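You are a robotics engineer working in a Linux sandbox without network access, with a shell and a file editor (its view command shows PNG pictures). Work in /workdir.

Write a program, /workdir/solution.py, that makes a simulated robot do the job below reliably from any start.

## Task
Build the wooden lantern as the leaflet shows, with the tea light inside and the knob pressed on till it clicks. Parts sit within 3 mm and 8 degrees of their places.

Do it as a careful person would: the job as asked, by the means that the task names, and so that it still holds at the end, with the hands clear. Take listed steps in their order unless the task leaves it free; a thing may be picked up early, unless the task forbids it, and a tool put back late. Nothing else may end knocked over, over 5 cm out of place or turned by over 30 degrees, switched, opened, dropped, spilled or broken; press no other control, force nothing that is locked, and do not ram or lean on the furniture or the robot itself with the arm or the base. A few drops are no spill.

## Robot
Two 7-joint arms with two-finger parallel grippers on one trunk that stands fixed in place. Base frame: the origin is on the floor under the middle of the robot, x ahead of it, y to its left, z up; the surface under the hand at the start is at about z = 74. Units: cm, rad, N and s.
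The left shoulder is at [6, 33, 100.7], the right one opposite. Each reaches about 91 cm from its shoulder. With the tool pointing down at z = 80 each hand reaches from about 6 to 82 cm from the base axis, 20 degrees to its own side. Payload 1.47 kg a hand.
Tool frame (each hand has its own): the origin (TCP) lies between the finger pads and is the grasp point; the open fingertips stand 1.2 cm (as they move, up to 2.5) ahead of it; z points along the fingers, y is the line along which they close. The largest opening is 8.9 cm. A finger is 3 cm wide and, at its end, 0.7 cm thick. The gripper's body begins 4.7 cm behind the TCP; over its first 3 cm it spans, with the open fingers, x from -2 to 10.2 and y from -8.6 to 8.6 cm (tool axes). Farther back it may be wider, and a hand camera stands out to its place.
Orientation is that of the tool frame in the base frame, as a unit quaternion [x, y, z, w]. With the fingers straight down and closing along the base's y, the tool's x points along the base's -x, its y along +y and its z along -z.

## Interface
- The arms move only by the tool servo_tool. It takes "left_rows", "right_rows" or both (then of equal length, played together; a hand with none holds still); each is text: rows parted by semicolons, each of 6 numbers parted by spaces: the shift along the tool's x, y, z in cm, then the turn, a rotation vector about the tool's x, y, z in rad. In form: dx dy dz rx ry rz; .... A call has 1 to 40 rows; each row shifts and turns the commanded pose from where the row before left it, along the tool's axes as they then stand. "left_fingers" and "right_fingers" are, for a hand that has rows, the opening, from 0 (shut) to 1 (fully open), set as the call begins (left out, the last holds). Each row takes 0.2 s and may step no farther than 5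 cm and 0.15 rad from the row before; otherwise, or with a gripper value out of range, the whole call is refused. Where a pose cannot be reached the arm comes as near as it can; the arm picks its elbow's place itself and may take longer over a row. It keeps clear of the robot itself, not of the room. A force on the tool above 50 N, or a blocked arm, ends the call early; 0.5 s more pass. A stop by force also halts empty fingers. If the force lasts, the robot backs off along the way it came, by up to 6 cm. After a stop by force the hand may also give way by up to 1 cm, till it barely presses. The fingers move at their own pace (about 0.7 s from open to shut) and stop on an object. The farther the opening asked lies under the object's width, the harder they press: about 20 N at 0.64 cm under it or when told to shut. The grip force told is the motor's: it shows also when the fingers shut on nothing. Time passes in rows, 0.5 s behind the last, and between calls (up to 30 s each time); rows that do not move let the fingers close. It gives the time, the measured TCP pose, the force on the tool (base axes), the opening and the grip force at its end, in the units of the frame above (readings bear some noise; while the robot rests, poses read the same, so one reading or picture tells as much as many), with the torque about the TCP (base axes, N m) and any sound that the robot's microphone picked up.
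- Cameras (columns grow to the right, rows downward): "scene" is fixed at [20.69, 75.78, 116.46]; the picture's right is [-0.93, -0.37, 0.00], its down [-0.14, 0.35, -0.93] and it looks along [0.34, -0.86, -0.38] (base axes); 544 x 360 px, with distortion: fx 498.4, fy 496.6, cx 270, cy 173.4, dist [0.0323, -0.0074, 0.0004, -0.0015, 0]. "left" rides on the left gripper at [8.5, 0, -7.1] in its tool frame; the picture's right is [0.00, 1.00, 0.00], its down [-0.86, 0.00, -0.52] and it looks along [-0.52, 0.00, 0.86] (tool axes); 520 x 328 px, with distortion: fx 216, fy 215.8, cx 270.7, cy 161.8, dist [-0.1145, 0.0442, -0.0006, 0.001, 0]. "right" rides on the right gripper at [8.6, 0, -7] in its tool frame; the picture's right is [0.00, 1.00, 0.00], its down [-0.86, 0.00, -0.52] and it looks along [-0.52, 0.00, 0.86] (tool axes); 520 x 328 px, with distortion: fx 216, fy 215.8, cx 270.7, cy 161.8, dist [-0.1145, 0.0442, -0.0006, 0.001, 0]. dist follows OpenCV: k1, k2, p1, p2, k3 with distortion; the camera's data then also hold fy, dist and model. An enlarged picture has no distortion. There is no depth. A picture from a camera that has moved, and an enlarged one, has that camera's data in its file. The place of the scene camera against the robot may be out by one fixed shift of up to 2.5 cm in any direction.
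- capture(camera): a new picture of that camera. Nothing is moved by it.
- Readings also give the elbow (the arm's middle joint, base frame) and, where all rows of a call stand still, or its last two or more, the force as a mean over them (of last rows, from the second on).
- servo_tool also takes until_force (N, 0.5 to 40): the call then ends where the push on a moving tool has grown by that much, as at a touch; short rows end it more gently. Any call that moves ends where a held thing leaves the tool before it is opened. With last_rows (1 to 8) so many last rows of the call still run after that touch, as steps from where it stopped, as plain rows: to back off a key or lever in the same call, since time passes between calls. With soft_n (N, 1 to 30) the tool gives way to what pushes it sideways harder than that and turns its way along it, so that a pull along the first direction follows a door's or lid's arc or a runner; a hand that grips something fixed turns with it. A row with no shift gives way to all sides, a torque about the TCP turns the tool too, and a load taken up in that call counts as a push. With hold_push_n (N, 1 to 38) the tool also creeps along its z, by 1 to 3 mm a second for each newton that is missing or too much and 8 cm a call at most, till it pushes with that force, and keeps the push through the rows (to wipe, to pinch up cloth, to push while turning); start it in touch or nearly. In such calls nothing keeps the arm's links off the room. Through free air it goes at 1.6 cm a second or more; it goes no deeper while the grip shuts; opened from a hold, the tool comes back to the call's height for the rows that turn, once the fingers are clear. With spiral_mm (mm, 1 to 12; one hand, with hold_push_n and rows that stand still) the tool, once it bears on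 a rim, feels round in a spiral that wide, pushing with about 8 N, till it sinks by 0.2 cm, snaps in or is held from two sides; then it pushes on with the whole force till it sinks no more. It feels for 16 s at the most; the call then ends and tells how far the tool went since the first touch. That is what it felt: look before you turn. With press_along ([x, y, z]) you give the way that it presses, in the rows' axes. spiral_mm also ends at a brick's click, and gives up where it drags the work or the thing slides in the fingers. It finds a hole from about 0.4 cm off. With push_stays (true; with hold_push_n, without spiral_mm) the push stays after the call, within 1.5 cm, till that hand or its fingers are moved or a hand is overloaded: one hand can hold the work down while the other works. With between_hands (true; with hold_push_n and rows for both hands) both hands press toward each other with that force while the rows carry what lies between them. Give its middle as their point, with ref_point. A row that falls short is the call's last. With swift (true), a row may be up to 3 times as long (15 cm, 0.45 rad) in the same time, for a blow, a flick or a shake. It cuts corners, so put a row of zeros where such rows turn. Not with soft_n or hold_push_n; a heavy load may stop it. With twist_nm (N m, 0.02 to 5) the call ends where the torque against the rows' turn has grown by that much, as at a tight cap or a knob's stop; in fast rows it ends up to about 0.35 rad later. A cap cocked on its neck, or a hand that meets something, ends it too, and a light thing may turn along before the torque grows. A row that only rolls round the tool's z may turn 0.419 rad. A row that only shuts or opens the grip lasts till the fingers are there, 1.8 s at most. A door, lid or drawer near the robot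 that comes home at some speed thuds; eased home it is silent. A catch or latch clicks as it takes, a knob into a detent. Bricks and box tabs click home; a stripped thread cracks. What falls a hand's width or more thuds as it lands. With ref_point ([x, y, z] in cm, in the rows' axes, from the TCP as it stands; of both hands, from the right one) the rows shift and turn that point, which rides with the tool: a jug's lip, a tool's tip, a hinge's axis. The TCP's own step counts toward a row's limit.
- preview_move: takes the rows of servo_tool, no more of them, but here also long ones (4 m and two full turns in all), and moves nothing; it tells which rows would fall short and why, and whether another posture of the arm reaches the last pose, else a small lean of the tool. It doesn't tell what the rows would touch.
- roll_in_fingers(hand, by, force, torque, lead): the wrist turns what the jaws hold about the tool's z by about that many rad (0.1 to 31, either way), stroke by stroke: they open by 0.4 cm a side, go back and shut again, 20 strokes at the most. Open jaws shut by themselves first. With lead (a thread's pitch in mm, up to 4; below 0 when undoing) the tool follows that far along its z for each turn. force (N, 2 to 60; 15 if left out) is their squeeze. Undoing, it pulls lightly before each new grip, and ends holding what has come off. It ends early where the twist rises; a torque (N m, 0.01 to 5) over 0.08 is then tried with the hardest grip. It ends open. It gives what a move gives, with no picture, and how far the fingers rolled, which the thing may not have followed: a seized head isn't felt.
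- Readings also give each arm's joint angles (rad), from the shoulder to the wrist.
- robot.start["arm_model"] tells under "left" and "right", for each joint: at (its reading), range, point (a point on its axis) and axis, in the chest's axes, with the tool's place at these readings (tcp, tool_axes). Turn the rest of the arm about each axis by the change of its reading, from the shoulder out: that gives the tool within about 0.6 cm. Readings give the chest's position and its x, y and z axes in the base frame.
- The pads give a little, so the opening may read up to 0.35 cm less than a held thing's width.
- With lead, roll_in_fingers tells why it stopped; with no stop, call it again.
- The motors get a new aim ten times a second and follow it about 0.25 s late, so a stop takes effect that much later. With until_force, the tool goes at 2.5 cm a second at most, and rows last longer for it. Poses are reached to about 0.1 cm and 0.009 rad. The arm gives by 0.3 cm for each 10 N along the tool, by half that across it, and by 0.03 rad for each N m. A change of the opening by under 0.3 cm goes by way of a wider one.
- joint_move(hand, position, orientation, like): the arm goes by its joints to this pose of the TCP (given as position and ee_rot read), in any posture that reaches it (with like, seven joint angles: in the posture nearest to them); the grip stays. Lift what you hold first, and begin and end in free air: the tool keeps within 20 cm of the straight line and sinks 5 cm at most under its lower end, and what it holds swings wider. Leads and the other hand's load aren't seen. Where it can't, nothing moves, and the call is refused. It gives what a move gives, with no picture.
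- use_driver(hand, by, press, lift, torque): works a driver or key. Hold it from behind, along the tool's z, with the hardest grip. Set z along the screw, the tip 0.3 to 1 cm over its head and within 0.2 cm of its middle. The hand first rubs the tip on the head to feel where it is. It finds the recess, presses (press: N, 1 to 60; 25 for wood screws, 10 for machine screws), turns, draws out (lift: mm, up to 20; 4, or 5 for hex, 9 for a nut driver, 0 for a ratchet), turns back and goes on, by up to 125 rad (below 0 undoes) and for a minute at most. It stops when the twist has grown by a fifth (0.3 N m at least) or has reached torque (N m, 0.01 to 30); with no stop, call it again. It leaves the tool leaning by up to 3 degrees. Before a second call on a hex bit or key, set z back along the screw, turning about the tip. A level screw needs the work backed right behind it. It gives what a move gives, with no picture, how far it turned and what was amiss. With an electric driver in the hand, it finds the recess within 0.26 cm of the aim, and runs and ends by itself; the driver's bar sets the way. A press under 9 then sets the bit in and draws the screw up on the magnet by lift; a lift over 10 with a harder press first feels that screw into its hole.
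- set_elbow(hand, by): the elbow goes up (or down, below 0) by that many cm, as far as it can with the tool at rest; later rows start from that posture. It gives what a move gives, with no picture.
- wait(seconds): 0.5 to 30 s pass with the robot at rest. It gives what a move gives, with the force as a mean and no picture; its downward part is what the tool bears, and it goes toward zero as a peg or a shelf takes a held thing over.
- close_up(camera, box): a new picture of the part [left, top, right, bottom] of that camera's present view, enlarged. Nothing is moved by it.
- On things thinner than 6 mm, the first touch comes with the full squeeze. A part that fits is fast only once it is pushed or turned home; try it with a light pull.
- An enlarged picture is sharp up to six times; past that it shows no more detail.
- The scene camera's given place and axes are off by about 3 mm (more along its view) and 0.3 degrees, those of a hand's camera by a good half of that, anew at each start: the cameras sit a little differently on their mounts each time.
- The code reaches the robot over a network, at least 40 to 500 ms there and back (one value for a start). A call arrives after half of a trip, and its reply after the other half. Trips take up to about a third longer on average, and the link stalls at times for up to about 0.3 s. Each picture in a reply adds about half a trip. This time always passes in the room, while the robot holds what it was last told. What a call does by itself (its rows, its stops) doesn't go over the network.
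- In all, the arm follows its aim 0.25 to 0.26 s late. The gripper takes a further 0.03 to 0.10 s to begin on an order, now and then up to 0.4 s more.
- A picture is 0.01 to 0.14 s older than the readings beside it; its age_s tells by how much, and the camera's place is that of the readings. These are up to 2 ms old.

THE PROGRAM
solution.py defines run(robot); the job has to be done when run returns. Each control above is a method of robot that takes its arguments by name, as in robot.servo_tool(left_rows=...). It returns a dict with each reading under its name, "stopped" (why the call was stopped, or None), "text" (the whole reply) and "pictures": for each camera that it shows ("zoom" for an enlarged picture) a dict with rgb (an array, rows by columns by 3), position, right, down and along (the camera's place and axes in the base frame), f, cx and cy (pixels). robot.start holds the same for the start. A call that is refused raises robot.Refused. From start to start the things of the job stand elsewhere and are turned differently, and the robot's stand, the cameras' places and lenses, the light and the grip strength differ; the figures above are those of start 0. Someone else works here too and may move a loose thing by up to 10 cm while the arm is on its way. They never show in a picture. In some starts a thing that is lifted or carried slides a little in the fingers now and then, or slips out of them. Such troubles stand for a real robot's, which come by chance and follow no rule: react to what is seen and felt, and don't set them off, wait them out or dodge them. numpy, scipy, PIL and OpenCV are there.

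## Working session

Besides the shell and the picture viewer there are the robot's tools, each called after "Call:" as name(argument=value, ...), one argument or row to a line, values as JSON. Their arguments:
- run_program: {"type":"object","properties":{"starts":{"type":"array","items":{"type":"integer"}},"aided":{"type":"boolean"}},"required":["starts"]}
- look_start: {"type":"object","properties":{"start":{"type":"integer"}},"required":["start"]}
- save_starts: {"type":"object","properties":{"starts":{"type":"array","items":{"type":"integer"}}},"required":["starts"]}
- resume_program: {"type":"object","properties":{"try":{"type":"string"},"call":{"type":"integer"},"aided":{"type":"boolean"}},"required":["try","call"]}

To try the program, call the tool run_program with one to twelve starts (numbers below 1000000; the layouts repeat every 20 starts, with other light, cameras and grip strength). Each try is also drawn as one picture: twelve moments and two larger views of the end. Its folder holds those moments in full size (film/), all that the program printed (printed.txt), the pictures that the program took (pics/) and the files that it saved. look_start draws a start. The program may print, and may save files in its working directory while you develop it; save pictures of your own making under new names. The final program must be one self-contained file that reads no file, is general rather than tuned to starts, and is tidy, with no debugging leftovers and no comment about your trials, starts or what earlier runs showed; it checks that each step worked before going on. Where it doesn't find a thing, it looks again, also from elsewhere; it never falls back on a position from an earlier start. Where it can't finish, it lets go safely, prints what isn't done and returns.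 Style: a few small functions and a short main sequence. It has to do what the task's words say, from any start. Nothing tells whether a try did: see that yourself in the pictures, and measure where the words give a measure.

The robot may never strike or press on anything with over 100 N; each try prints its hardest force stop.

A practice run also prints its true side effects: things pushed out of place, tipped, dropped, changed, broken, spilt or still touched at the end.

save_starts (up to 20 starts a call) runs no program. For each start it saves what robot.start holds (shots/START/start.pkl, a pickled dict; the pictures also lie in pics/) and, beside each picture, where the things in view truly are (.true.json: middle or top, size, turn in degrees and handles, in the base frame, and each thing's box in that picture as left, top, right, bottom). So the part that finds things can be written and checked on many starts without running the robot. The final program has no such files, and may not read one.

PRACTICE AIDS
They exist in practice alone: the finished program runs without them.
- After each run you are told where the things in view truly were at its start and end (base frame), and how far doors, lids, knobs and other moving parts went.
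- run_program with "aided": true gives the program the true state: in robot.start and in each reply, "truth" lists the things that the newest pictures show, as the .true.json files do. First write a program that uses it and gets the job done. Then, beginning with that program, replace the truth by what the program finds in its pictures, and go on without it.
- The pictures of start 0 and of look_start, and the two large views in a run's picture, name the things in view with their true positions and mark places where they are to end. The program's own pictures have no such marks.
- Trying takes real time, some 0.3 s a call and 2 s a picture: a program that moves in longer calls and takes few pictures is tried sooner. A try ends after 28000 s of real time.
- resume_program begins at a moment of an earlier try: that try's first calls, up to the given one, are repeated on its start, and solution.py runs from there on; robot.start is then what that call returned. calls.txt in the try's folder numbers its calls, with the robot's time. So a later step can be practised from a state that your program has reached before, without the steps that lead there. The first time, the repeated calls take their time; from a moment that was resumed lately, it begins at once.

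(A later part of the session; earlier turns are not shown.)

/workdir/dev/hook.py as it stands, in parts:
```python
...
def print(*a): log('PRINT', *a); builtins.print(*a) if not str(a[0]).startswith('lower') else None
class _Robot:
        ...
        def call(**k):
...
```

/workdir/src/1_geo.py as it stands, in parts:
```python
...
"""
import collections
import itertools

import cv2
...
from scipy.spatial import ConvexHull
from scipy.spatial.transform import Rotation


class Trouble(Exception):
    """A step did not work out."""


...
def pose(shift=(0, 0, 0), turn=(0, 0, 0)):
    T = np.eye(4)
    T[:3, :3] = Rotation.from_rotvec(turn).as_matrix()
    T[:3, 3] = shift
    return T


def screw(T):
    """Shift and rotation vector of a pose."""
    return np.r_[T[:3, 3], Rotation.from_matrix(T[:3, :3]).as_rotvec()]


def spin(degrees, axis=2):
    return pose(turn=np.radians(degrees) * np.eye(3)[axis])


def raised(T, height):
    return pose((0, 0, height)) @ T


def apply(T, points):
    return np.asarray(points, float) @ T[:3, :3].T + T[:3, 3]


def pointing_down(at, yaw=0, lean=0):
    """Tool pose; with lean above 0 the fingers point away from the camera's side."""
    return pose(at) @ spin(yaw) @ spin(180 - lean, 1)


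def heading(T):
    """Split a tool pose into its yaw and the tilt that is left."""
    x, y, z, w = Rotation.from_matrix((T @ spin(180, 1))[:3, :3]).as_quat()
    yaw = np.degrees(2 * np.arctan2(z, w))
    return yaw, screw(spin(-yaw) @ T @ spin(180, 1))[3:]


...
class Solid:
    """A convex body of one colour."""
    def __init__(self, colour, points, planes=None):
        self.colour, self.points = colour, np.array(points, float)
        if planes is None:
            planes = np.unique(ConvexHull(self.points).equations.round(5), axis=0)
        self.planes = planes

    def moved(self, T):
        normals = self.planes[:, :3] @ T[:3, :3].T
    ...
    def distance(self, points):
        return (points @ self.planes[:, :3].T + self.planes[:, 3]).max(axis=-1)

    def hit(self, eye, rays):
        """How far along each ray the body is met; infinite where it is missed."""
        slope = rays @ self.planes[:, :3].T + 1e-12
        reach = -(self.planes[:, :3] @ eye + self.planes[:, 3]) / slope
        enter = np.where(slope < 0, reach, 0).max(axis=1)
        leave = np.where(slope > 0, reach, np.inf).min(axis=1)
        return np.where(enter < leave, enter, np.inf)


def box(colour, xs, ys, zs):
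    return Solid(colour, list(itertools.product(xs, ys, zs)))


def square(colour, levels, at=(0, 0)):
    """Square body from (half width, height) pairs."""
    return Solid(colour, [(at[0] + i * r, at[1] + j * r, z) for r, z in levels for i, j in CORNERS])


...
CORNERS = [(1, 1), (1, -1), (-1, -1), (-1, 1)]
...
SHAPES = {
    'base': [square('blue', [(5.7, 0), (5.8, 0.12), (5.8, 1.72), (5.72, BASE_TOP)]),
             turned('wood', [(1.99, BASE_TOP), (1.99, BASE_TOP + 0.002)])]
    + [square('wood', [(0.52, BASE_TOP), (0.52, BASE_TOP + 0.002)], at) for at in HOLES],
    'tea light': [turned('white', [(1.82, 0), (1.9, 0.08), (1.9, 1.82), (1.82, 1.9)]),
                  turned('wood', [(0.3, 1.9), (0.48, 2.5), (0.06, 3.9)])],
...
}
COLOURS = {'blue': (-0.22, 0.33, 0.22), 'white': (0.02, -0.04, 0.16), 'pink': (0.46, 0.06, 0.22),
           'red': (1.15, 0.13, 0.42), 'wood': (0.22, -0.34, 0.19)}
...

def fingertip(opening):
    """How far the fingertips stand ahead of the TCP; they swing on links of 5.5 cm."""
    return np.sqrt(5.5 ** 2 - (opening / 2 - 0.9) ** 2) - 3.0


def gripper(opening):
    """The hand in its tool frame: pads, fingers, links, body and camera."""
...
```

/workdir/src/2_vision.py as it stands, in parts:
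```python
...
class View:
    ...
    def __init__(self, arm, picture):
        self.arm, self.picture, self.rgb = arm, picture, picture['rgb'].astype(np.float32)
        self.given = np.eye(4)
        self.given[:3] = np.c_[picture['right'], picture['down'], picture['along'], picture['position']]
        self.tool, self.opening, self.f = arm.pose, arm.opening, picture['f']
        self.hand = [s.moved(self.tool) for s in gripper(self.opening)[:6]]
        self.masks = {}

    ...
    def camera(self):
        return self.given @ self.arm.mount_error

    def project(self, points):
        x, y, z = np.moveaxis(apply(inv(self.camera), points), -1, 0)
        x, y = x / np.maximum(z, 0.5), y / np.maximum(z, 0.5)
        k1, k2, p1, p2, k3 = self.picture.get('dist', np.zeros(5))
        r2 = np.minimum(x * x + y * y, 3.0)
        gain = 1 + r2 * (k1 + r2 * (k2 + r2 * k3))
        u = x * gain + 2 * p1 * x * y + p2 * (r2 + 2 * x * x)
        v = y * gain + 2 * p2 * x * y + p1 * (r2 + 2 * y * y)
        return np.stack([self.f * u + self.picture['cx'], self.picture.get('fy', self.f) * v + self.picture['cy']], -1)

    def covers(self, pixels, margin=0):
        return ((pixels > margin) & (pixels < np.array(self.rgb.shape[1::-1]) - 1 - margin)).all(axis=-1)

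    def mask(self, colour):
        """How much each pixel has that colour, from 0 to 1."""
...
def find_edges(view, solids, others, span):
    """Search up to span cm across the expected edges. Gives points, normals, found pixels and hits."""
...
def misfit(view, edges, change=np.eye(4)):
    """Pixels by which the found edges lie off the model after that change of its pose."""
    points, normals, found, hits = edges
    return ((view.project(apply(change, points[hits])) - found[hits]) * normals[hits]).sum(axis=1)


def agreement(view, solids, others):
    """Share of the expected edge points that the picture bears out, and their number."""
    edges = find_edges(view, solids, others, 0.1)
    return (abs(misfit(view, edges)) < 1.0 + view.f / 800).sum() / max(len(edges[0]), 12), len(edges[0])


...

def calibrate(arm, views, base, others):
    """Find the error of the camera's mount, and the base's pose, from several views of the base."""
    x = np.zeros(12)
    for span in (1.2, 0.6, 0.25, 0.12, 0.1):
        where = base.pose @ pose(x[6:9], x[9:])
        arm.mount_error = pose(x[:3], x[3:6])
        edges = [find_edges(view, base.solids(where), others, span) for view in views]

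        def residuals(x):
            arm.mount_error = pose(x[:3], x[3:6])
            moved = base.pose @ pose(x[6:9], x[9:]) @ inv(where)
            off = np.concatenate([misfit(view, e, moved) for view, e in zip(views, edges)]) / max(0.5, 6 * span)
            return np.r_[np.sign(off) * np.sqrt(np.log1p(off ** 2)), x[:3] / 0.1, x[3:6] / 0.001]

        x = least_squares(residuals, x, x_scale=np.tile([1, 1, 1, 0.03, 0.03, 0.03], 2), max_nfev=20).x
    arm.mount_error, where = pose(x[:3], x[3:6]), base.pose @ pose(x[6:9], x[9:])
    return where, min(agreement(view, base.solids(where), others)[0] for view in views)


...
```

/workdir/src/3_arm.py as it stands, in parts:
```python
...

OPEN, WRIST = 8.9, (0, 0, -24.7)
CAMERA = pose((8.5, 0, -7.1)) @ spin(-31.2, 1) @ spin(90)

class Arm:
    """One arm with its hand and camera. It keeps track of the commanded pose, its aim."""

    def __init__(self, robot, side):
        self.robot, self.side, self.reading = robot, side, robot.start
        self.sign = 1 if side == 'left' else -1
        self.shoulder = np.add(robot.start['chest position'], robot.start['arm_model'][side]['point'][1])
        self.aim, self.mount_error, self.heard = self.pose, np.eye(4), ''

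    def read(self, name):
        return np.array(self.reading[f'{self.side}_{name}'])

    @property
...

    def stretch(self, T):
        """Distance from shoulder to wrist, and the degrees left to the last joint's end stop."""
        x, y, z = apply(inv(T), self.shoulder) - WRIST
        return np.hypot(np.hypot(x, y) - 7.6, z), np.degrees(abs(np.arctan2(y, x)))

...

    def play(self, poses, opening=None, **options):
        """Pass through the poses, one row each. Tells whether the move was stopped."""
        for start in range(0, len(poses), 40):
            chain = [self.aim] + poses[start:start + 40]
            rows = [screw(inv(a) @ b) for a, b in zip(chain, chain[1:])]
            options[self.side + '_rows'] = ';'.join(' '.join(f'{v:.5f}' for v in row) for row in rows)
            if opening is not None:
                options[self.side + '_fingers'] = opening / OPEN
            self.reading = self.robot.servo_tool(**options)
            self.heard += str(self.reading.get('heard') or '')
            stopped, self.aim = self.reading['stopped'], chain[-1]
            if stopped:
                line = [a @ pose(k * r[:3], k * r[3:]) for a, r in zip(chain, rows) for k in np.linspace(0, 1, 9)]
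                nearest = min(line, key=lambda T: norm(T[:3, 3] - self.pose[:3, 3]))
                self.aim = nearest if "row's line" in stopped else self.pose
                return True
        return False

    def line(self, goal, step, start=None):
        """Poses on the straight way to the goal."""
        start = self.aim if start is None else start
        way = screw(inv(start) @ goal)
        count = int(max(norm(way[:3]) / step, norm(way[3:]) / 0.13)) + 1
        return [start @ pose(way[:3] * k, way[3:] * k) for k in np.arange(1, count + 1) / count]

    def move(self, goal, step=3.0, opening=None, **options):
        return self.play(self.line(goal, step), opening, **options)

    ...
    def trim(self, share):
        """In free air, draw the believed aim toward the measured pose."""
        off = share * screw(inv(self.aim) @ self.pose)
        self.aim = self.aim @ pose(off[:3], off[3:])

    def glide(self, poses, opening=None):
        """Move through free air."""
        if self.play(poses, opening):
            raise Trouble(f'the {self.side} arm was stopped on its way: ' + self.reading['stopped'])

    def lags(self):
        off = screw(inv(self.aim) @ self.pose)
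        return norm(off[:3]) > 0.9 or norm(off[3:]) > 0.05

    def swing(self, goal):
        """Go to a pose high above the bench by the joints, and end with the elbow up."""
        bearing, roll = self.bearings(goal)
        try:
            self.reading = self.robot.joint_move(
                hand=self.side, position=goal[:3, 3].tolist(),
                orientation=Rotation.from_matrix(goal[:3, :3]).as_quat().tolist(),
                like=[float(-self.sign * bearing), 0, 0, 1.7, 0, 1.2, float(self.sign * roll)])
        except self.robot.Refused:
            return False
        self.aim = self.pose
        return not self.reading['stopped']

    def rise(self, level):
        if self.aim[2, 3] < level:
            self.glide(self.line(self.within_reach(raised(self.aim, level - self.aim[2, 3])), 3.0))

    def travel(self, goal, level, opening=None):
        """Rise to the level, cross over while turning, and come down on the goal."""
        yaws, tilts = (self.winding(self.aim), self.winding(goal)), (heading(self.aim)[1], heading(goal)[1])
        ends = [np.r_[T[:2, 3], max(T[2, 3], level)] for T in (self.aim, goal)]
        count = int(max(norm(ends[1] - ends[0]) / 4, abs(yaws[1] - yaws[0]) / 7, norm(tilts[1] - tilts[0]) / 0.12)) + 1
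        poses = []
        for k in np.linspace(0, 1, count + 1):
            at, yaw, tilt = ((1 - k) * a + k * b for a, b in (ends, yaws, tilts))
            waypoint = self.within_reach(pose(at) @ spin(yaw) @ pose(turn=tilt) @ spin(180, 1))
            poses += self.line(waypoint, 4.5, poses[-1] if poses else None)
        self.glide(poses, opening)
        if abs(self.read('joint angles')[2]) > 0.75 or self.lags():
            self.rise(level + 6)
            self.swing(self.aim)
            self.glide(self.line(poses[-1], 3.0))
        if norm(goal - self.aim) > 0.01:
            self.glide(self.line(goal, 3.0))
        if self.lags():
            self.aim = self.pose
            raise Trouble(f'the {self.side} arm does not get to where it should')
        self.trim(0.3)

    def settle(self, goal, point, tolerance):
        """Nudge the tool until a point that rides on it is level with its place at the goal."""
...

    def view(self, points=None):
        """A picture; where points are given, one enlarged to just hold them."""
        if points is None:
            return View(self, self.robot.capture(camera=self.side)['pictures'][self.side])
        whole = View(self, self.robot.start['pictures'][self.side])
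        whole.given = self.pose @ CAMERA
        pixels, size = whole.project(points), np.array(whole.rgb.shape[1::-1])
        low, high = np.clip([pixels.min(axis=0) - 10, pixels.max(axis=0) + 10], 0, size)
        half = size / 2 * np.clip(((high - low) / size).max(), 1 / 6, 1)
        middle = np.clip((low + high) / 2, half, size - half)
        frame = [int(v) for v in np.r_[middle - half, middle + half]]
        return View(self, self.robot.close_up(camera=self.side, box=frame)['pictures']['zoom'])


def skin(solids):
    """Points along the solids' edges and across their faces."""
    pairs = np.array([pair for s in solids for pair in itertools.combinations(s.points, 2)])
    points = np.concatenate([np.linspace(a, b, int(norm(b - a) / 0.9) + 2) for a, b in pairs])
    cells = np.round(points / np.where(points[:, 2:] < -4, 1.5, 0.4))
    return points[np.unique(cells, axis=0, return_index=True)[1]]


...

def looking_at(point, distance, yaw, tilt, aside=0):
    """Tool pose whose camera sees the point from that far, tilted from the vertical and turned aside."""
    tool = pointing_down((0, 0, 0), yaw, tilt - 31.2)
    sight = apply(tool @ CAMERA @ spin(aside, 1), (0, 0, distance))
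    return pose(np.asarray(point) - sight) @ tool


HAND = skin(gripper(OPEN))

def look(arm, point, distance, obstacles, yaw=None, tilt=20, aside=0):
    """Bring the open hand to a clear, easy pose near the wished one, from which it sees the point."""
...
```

View /workdir/v/a.png

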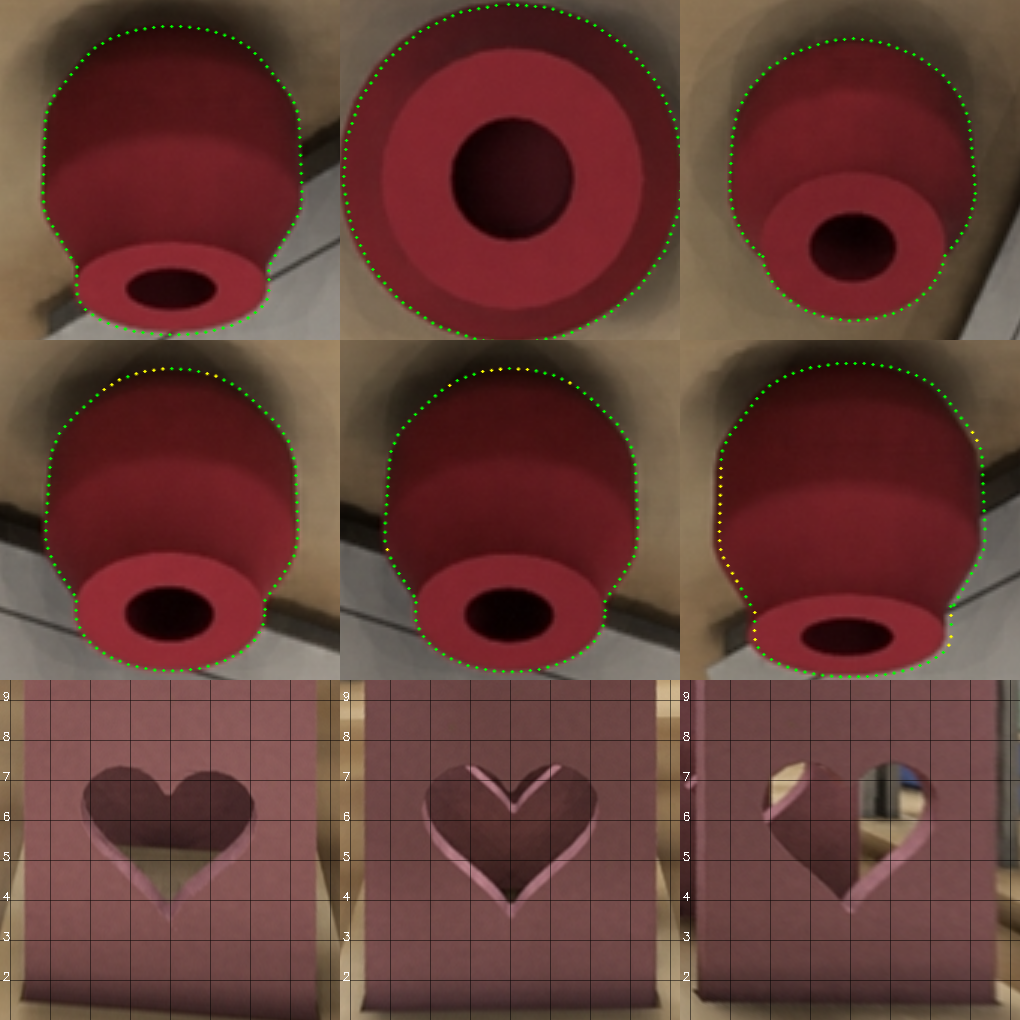

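```bash
cd /workdir; cp -r src src_v1; python3 - <<'E'
import re
p='src/1_geo.py'; s=open(p).read()
s=s.replace('''class Trouble(Exception):
    """A step did not work out."""
''','''RANDOM = np.random.default_rng(0)


class Trouble(Exception):
    """A step did not work out."""
''').replace('from scipy.spatial.transform import Rotation\n\n\nRANDOM','from scipy.spatial.transform import Rotation\n\nRANDOM')
s=s.replace('''def raised(T, height):
    return pose((0, 0, height)) @ T
''','''def shifted(T, shift):
    return T + np.outer(np.append(shift, 0), (0, 0, 0, 1))


def raised(T, height):
    return shifted(T, (0, 0, height))
''')
s=s.replace('''        self.planes = planes

''','''        self.planes, self.low, self.high = planes, self.points.min(axis=0), self.points.max(axis=0)

''')
a=s.index('    def hit(self'); b=s.index('def box(')
s=s[:a]+'''    def hit(self, eye, rays, margin=0):
        """How far along each ray the body, grown by the margin, is met; infinite where it is missed."""
        slope = rays @ self.planes[:, :3].T + 1e-12
        reach = (margin - eye @ self.planes[:, :3].T - self.planes[:, 3]) / slope
        enter = np.where(slope < 0, reach, 0).max(axis=1)
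        leave = np.where(slope > 0, reach, np.inf).min(axis=1)
        return np.where(enter < leave, enter, np.inf)


'''+s[b:]
a=s.index('COLOURS = {'); b=s.index('def fingertip')
s=s[:a]+'''HEART = [(0, 3.6), (1.9, 5.6), (2.15, 6.5), (1.8, 7.1), (1.1, 7.3)]
CUTOUTS = {'panel': Solid('', [(i * x, j, z) for x, z in HEART for i, j in CORNERS]),
           'frame': square('', [(2.8, -1), (2.8, 2)])}
COLOURS = {'blue': (-0.22, 0.33, 0.22), 'white': (0.02, -0.04, 0.16), 'pink': (0.46, 0.06, 0.22),
           'red': (1.15, 0.13, 0.42), 'wood': (0.22, -0.34, 0.19)}


class Part:
    def __init__(self, kind, where, shape=None):
        self.kind, self.pose, self.shape = kind, where, list(shape or SHAPES[kind])
        self.centre = (np.min([s.low for s in self.shape], 0) + np.max([s.high for s in self.shape], 0)) / 2

    def solids(self, where=None):
        return [s.moved(self.pose if where is None else where) for s in self.shape]

    def points(self, where=None):
        return apply(self.pose if where is None else where, np.concatenate([s.points for s in self.shape]))

    def middle(self, where=None):
        return apply(self.pose if where is None else where, self.centre)

    def tipped(self, turn):
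        """That turn, made about the part's middle."""
        return pose(self.centre) @ turn @ pose(-self.centre)


'''+s[b:]
s+='''

def skin(solids, spacing=0.4):
    """Points along the solids' edges and across their faces."""
    pairs = [pair for s in solids for pair in itertools.combinations(s.points, 2)]
    points = np.concatenate([np.linspace(a, b, int(norm(b - a) / 0.9) + 2) for a, b in pairs])
    return points[np.unique(np.round(points / spacing), axis=0, return_index=True)[1]]


@functools.cache
def hand_skin(opening):
    solids = gripper(opening)
    return np.r_[skin(solids[0:2] + solids[3:5]), skin([solids[2]] + solids[5:], 1.5)]


def within(obstacles, low, high):
    return [s for s in obstacles if (s.high > low).all() and (s.low < high).all()]


def distances(points, obstacles):
    """Distance from each point to the obstacles, up to 3 cm."""
    least = np.full(len(points), 3.0)
    for s in within(obstacles, points.min(axis=0) - 3, points.max(axis=0) + 3):
        near = ((points > s.low - 3) & (points < s.high + 3)).all(axis=1)
        least[near] = np.minimum(least[near], s.distance(points[near]))
    return least


def headroom(points, obstacles, margin):
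    """How far the points have to rise to pass over the obstacles by the margin."""
    near = within(obstacles, points.min(axis=0) - margin, points.max(axis=0) + (margin, margin, 100))
    return max([100 - s.hit(points + (0, 0, 100), np.array([0, 0, -1]), margin).min() for s in near] + [0])
'''
s=s.replace('import collections\n','import collections\nimport functools\n')
open(p,'w').write(s)

p='src/2_vision.py'; s=open(p).read()
s=s.replace('''    def covers(self''','''    def rays(self, pixels):
        lens = np.array([[self.f, 0, self.picture['cx']], [0, self.fy, self.picture['cy']], [0, 0, 1]])
        flat = cv2.undistortPoints(np.float32(pixels).reshape(-1, 1, 2), lens, self.distortion)[:, 0]
        rays = np.c_[flat, np.ones(len(flat))] @ self.camera[:3, :3].T
        return rays / norm(rays, axis=1, keepdims=True)

    def covers(self''')
s=s.replace("self.picture.get('dist', np.zeros(5))","self.distortion").replace("self.picture.get('fy', self.f) * v","self.fy * v")
s=s.replace("""        self.tool, self.opening, self.f = arm.pose, arm.opening, picture['f']
        self.hand = [s.moved(self.tool) for s in gripper(self.opening)[:6]]
""","""        self.f, self.fy = picture['f'], picture.get('fy', picture['f'])
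        self.distortion = np.array(picture.get('dist', np.zeros(5)), float)
        self.hand = [s.moved(arm.pose) for s in gripper(arm.opening)[:6]]
""")
a=s.index('def agreement('); b=s.index('def calibrate(')
s=s[:a]+'''def agreement(views, solids, others):
    """Share of the expected edge points that the pictures bear out; the worst picture counts for half."""
    edges = [find_edges(view, solids, others, 0.1) for view in views]
    good = np.array([(abs(misfit(view, e)) < 1.0 + view.f / 800).sum() for view, e in zip(views, edges)])
    expected = np.array([len(e[0]) for e in edges])
    overall = good.sum() / max(expected.sum(), 15)
    return (overall + (good / np.maximum(expected, 1)).min(where=expected >= 15, initial=overall)) / 2


def fit(views, part, guess, slack, others, axes=None, spans=(0.7, 0.3, 0.12)):
    """Fit a part's pose to the views. Gives the pose and its agreement with them.

    Slack is how far the guess may be off, along and about the axes (if none: level ones through the part).
    """
    axes, change = pose(part.middle(guess)) if axes is None else axes, np.zeros(6)

    def changed(x):
        return axes @ pose(x[:3], x[3:]) @ inv(axes) @ guess

    for span in spans:
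        where = changed(change)
        edges = [find_edges(view, part.solids(where), others, span) for view in views]

        def residuals(x):
            moved = changed(x) @ inv(where)
            off = np.concatenate([misfit(view, e, moved) for view, e in zip(views, edges)]) / max(0.5, 4 * span)
            return np.r_[np.sign(off) * np.sqrt(np.log1p(off ** 2)), 2 * x / slack]

        change = least_squares(residuals, change, x_scale=np.array(slack), max_nfev=15).x
    return changed(change), agreement(views, part.solids(changed(change)), others)


'''+s[b:]
s=s.replace("return where, min(agreement(view, base.solids(where), others)[0] for view in views)","return where, agreement(views, base.solids(where), others)")
s+='''

class Clues:
    """What some pictures say about where a stray part may lie among the known things."""

    def __init__(self, views, part, others):
        self.views, self.part, self.maps = views, part, []
        colour = part.shape[0].colour
        for view in views:
            rows, columns = view.rgb.shape[:2]
            rays, eye = view.rays(np.dstack(np.meshgrid(range(1, columns, 3), range(1, rows, 3)))), view.camera[:3, 3]
            depth = np.min([s.hit(eye, rays) for s in others + view.hand], axis=0).clip(0, 500)
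            alike = np.min([s.hit(eye, rays, 0.25) if s.colour == colour else depth + 9 for s in others], axis=0)
            depth, explained = (cv2.resize(np.float32(a).reshape((rows + 1) // 3, -1), (columns, rows), interpolation=0)
                                for a in (depth, alike < depth + 0.5))
            self.maps.append((np.minimum(2 * view.mask(colour) - 1, 1 - explained), depth))

    def backing(self, points):
        """From -1 to 1: how far the pictures show the part's colour at the points; 0 where they are hidden."""
        total = 0
        for view, (colour, depth) in zip(self.views, self.maps):
            pixels = view.project(points)
            covered = view.covers(pixels)
            u, v = np.moveaxis(np.int32(pixels * covered[..., None] + 0.5), -1, 0)
            total += colour[v, u] * covered * (norm(points - view.camera[:3, 3], axis=-1) < depth[v, u] + 0.4)
        return total / len(self.views)

    def probes(self, count):
        """Points in and around the part, weighted by whether they should show its colour."""
        painted = [s for s in self.part.shape if s.colour == self.part.shape[0].colour]
        corners = np.concatenate([s.points for s in painted])
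        grown = np.minimum(np.ptp(corners, axis=0), 1.2)
        points = RANDOM.uniform(corners.min(axis=0) - grown, corners.max(axis=0) + grown, (30 * count, 3))
        away = distances(points, painted)
        inside, outside = points[away < 0][:2 * count], points[away > 0.4][:count]
        signs = np.sign(CUTOUTS[self.part.kind].distance(inside)) if self.part.kind in CUTOUTS else np.ones(len(inside))
        return np.r_[inside, outside], np.r_[signs / len(inside), np.full(count, -0.5 / count)]

    def rate(self, poses):
        points, weights = self.probes(400)
        return np.array([self.backing(apply(T, points)) @ weights for T in poses])

    def tumble(self, places):
        """Let copies of the part tumble from those places toward the poses that the pictures back best."""
        points, weights = self.probes(35)
        places = places[np.argsort(-self.backing(places))[:240]]
        turns = Rotation.random(len(places), RANDOM).as_matrix()
        for scale in np.geomspace(1, 0.08, 16):
            sizes = scale * np.linspace(0, 1, 14)[:, None, None] * RANDOM.normal(size=(2, 14, len(places), 3))
            places = places + 2 * sizes[0]
            turns = Rotation.from_rotvec(0.7 * sizes[1].reshape(-1, 3)).as_matrix().reshape(14, -1, 3, 3) @ turns
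            scores = self.backing((points - self.part.centre) @ turns.swapaxes(2, 3) + places[:, :, None]) @ weights
            kept = np.argsort(-scores.max(axis=0))[:int(0.85 * scores.shape[1])]
            places, turns = (a[scores.argmax(axis=0)[kept], kept] for a in (places, turns))
        return [pose(at, Rotation.from_matrix(R).as_rotvec()) @ pose(-self.part.centre) for at, R in zip(places, turns)]
'''
open(p,'w').write(s)

p='src/3_arm.py'; s=open(p).read()
a=s.index('OPEN, WRIST'); b=s.index('class Arm')
s=s[:a]+'''OPEN, UPPER_ARM, FOREARM = 8.9, 29.8, 35.1
CAMERA = pose((8.5, 0, -7.1)) @ spin(-31.2, 1) @ spin(90)
WRIST_BALL = 6.5 * Rotation.create_group('I').apply((0, 0.6, 0.8))
Posture = collections.namedtuple('Posture', 'wrist length bearing twist bend roll')


'''+s[b:]
s=s.replace("""        self.aim, self.mount_error, self.heard = self.pose, np.eye(4), ''
""","""        self.aim, self.mount_error, self.heard = self.pose, np.eye(4), ''
        self.load, self.held = None, None
""")
s=s.replace('''"""One arm with its hand and camera. It keeps track of the commanded pose, its aim."""''','''"""One arm with its hand and camera.

    It keeps track of the commanded pose (aim), of the part in its fingers (load) and of that part's pose there (held).
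    """''')
a=s.index('    def stretch('); b=s.index('    def play(')
s=s[:a]+'''    def posture(self, T):
        """The wrist's place and the joints' rough angles (degrees) for a tool pose, with the elbow up."""
        fingers, neck = T[:3, 2], T[:3, 3] - 24.7 * T[:3, 2] - self.shoulder
        wrist = neck
        for _ in range(3):
            length, bearing = norm(wrist), np.arctan2(wrist[1], wrist[0])
            fold = np.arccos(min((FOREARM ** 2 + length ** 2 - UPPER_ARM ** 2) / (2 * FOREARM * length), 1))
            pitch = np.arcsin(wrist[2] / length) - fold - 0.22
            c, s, cp, sp = np.cos(bearing), np.sin(bearing), np.cos(pitch), np.sin(pitch)
            ahead, aside, up = np.array([(c * cp, s * cp, sp), (-s, c, 0), (-c * sp, -s * sp, cp)])
            twist = np.arctan(-(fingers @ aside) * (fingers @ up) / ((fingers @ up) ** 2 + 0.05))
            x, y = (np.cos(twist) * aside + np.sin(twist) * up) @ T[:3, :2]
            roll = np.arctan2(x, -y)
            wrist = neck - 7.6 * T[:3, :2] @ (np.cos(roll), np.sin(roll))
        bend = np.arctan2(np.copysign(np.hypot(fingers @ up, fingers @ aside), -fingers @ up), fingers @ ahead)
        twist = np.arctan2(abs(fingers @ aside), abs(fingers @ up) + 0.3)
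        return Posture(wrist + self.shoulder, norm(wrist), *np.degrees((bearing, twist, bend, roll)))

    def strain(self, T):
        """Cost of a pose: 0 where it is easy, above 10 where the arm can hardly take it."""
        p = self.posture(T)
        excess = (p.length - 61.5, 24 - p.length, -self.sign * p.bearing - 50, p.twist - 40, -70 - p.bend, abs(p.roll) - 138)
        return np.maximum(excess, 0) ** 2 @ (2, 0.33, 0.2, 0.04, 0.05, 0.025)

    def within_reach(self, T):
        inward = np.r_[self.shoulder[:2] - T[:2, 3], 0]
        for _ in range(60):
            if self.posture(T).length < 63.8:
                break
            T = shifted(T, 0.5 * inward / norm(inward))
        return T

    def body(self, T, opening=OPEN):
        """Points on the hand and the wrist at a tool pose."""
        return np.r_[apply(T, hand_skin(opening)), self.posture(T).wrist + WRIST_BALL]

    def winding(self, T):
        """Yaw of the tool, counted so that turning between two poses never passes the last joint's end stop."""
        p = self.posture(T)
        middle = 180 + p.bearing + (self.sign * np.degrees(self.read('joint angles')[6]) if T is self.aim else p.roll)
        return middle + (heading(T)[0] - middle + 180) % 360 - 180

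'''+s[b:]
a=s.index('    def play('); b=s.index('    def line(')
s=s[:a]+'''    def call(self, control, **arguments):
        """Make a call that moves the arm. Tells why it was stopped, and notices when the load is lost."""
        before, self.reading = self.opening, control(**arguments)
        self.heard += str(self.reading.get('heard') or '')
        if self.load:
            self.load.pose = self.pose @ self.held
            if self.opening < before - min(0.6 * before, 1.0):
                kind, self.load, self.aim = self.load.kind, None, self.pose
                raise Trouble(f'the {kind} slipped out of the fingers')
        return self.reading['stopped']

    def play(self, poses, opening=None, **options):
        """Pass through the poses, one row each. Tells whether the move was stopped."""
        for start in range(0, len(poses), 40):
            chain = [self.aim] + poses[start:start + 40]
            rows = [screw(inv(a) @ b) for a, b in zip(chain, chain[1:])]
            options[self.side + '_rows'] = ';'.join(' '.join(f'{v:.5f}' for v in row) for row in rows)
            if opening is not None:
                options[self.side + '_fingers'] = opening / OPEN
            stopped, self.aim = self.call(self.robot.servo_tool, **options), chain[-1]
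            if stopped:
                line = [a @ pose(k * r[:3], k * r[3:]) for a, r in zip(chain, rows) for k in np.linspace(0, 1, 9)]
                nearest = min(line, key=lambda T: norm(T[:3, 3] - self.pose[:3, 3]))
                self.aim = nearest if "row's line" in stopped else self.pose
                return True
        return False

'''+s[b:]
a=s.index('    def swing('); b=s.index('    def view(')
s=s[:a]+'''    def swing(self, goal):
        """Go to a pose high above the bench by the joints, and end with the elbow up."""
        p = self.posture(goal)
        like = np.radians([-self.sign * p.bearing, 0, 0, 100, 0, p.bend, self.sign * p.roll])
        try:
            stopped = self.call(self.robot.joint_move, hand=self.side, position=goal[:3, 3].tolist(),
                                orientation=Rotation.from_matrix(goal[:3, :3]).as_quat().tolist(), like=like.tolist())
        except self.robot.Refused:
            return False
        self.aim = self.pose
        return not stopped

    def rise(self, level):
        if self.aim[2, 3] < level:
            self.glide(self.line(self.within_reach(raised(self.aim, level - self.aim[2, 3])), 3.0))

    def route(self, goal, obstacles):
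        """Waypoints from above the aim to above the goal, just high enough for the hand and its load."""
        ends = np.array([np.r_[T[:3, 3], self.winding(T), heading(T)[1]] for T in (self.aim, goal)])
        count = int(abs((ends[1] - ends[0]) / (3, 3, 3, 7, 0.1, 0.1, 0.1)).max()) + 2
        way = [pose(x[:3]) @ spin(x[3]) @ pose(turn=x[4:]) @ spin(180, 1) for x in np.linspace(*ends, count)]
        load = skin(self.load.solids(self.held), 1.0) if self.load else np.zeros((0, 3))
        heights = [T[2, 3] + headroom(np.r_[self.body(T), apply(T, load)], obstacles, 2.5 if self.load else 3.5)
                   for T in map(self.within_reach, way)]
        return [self.within_reach(raised(T, min(max(heights[:i + 2]), max(heights[max(i - 1, 0):])) - T[2, 3]))
                for i, T in enumerate(way)]

    def travel(self, goal, obstacles, opening=None):
        """Rise, cross over the obstacles while turning, and come down on the goal."""
        poses, pace = [self.aim], 2.5 if self.load else 4.5
        for waypoint in self.route(goal, obstacles):
            poses += self.line(waypoint, pace, poses[-1])
        self.glide(poses[1:], opening)
        if abs(self.read('joint angles')[2]) > 0.9 or self.lags():
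            self.rise(118 if self.load else 106)
            self.swing(self.aim)
            self.glide(self.line(poses[-1], 3.0))
        if norm(goal - self.aim) > 0.01 and not self.lags():
            self.glide(self.line(goal, 2.5))
        if self.lags():
            self.aim = self.pose
            raise Trouble(f'the {self.side} arm does not get to where it should')
        self.trim(0.3)

    def settle(self, goal, point, tolerance):
        """Nudge the tool until a point that rides on it is at its place for the goal, or until it touches."""
        for attempt in range(10):
            nudge = 0.03 * (attempt > 0) * np.array([np.cos(2.4 * attempt), np.sin(2.4 * attempt), 0])
            if self.move(shifted(goal, nudge), 0.4, until_force=6):
                return
            self.trim(0.3)
            if (abs(apply(self.pose, point) - apply(goal, point)) < tolerance).all():
                return

'''+s[b:]
a=s.index('def skin('); b=s.index('def looking_at(')
s=s[:a]+s[b:]
a=s.index('HAND = skin')
s=s[:a]+'''def look(arm, point, distance, obstacles, yaw, tilt, aside=0):
    """Bring the open hand to a clear, easy pose near the wished one, from which it sees the point."""
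    choices = []
    for turn, lean, back in itertools.product(range(-180, 180, 20), (0, 12, -12, 24, -24, -40, -55), (0, 5, 10)):
        T = looking_at(point, distance + back, yaw + turn, tilt + lean, aside)
        choices.append((abs(turn) / 25 + abs(lean) / 8 + back / 3 + 2 * arm.strain(T), T))
    best, lowest = None, np.inf
    for cost, T in sorted(choices, key=lambda choice: choice[0]):
        if cost < lowest:
            cost += 10 * (3 - distances(arm.body(T), obstacles).min())
            best, lowest = (T, cost) if cost < lowest else (best, lowest)
    arm.travel(best, obstacles, OPEN)


def park(arm, obstacles):
    rest = pointing_down((34, 40 * arm.sign, 110), 150 * arm.sign)
    if norm(arm.aim[:3, 3] - rest[:3, 3]) > 2:
        arm.rise(105)
        if not arm.swing(rest):
            arm.travel(rest, obstacles)
'''
open(p,'w').write(s)
E
cat > dev/t9.py <<'E'
import sys,pickle,numpy as np
for f in ('1_geo','2_vision','3_arm'): exec(open(f'/workdir/src/{f}.py').read())
np.set_printoptions(precision=1,suppress=True,linewidth=170)
class R: start=pickle.load(open('/workdir/shots/0/start.pkl','rb'))
for side in ('right','left'):
    A=Arm(R,side); m=R.start['arm_model'][side]
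    def fk(q):
        M=np.eye(4)
        for i in range(7):
            p=np.array(m['point'][i]); M=M@pose(p)@pose(turn=np.array(m['axis'][i])*(q[i]-m['at'][i]))@pose(-p)
        T=np.eye(4); T[:3,:3]=np.array(m['tool_axes']).T; T[:3,3]=m['tcp']
        return pose(R.start['chest position'])@M@T
    n=0
    while n<9:
        q=np.random.uniform([-.8,-.3,0,.8,-.8,-1.4,-2.5],[.8,.9,0,2.2,.8,1.6,2.5])
        if side=='left': q[3]=np.pi-q[3]+0.6 if 0 else q[3]
        T=fk(q)
        if T[2,2]>-0.45 or not 76<T[2,3]<105: continue
        p=A.posture(T); n+=1
        print(side,np.degrees(q),'->',np.array([-A.sign*p.bearing,p.twist,p.bend,A.sign*p.roll]),round(p.length,1),round(A.strain(T),1))
import time;t=time.time()
for i in range(1000): A.strain(T)
print(time.time()-t, len(hand_skin(8.9)))
E
python3 dev/t9.py
```

```text
right [ 39.1  42.4   0.   74.2 -26.8  28.9 101.7] -> [39.3 16.7 28.8 97.6] 58.4 0.0
right [  25.9   39.4    0.    80.1   35.3   52.1 -124.9] -> [  25.8   25.8   52.2 -123.1] 56.9 0.0
right [ 17.9  11.8   0.   98.6   9.4  72.2 135. ] -> [ 17.9   7.2  72.4 135.2] 51.3 0.0
right [ 17.5  50.5   0.   52.3 -45.2  70.3 -99.2] -> [  17.4   34.7   70.5 -100.4] 62.7 3.0
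right [   5.2   34.7    0.   102.6  -28.4   60.7 -111.6] -> [   5.2   21.2   60.8 -112.5] 49.9 0.0
right [ 31.    9.8   0.  109.4 -13.3  85.  -61.5] -> [ 31.   10.2  85.1 -61.5] 47.4 0.0
right [-0.1 41.   0.  81.  -5.7 68.5 35.9] -> [-0.1  4.3 68.6 35.7] 56.8 0.0
right [-17.9  17.1   0.   96.8  -4.3  35.3 134.9] -> [-17.9   2.8  35.4 134.5] 51.9 0.0
right [ 17.2  18.2   0.  101.4 -42.2  63.7 107.2] -> [ 17.3  32.   63.8 105.9] 50.3 0.0
left [ 3.4 41.4  0.  89.  43.8 62.4 65. ] -> [ 3.3 33.1 62.4 66.5] 54.4 0.0
left [ 28.5  -1.8   0.  114.1 -20.1  50.5  88.4] -> [28.7 14.6 50.6 87.6] 45.5 0.0
left [-12.9  41.2   0.   82.  -44.7  67.5 119.3] -> [-12.9  34.2  67.6 118. ] 56.4 0.0
left [ 28.6  40.1   0.  103.1 -36.3  11.6 -74.1] -> [ 31.2  17.7  11.3 -92. ] 49.0 0.0
left [ 29.8  43.9   0.   68.5  -7.7  56.  -73.5] -> [ 29.8   5.7  56.1 -73.8] 59.9 0.0
left [ 34.6  16.6   0.  101.7  22.1  22.5  86.5] -> [34.  13.  22.5 90.9] 50.1 0.0
left [ -0.1  37.9   0.  105.9 -37.8 -14.1 -59.8] -> [  3.2  11.4 -14.8 -81.4] 47.7 0.0
left [  8.6  21.    0.  114.3 -20.4  50.1 106.1] -> [  8.8  14.7  50.1 105.1] 45.4 0.0
left [ 15.   51.4   0.   89.   -0.8  -0.4 -52.9] -> [ 15.1   0.2  -0.3 -53.6] 54.4 0.0
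0.0810694694519043 731
```

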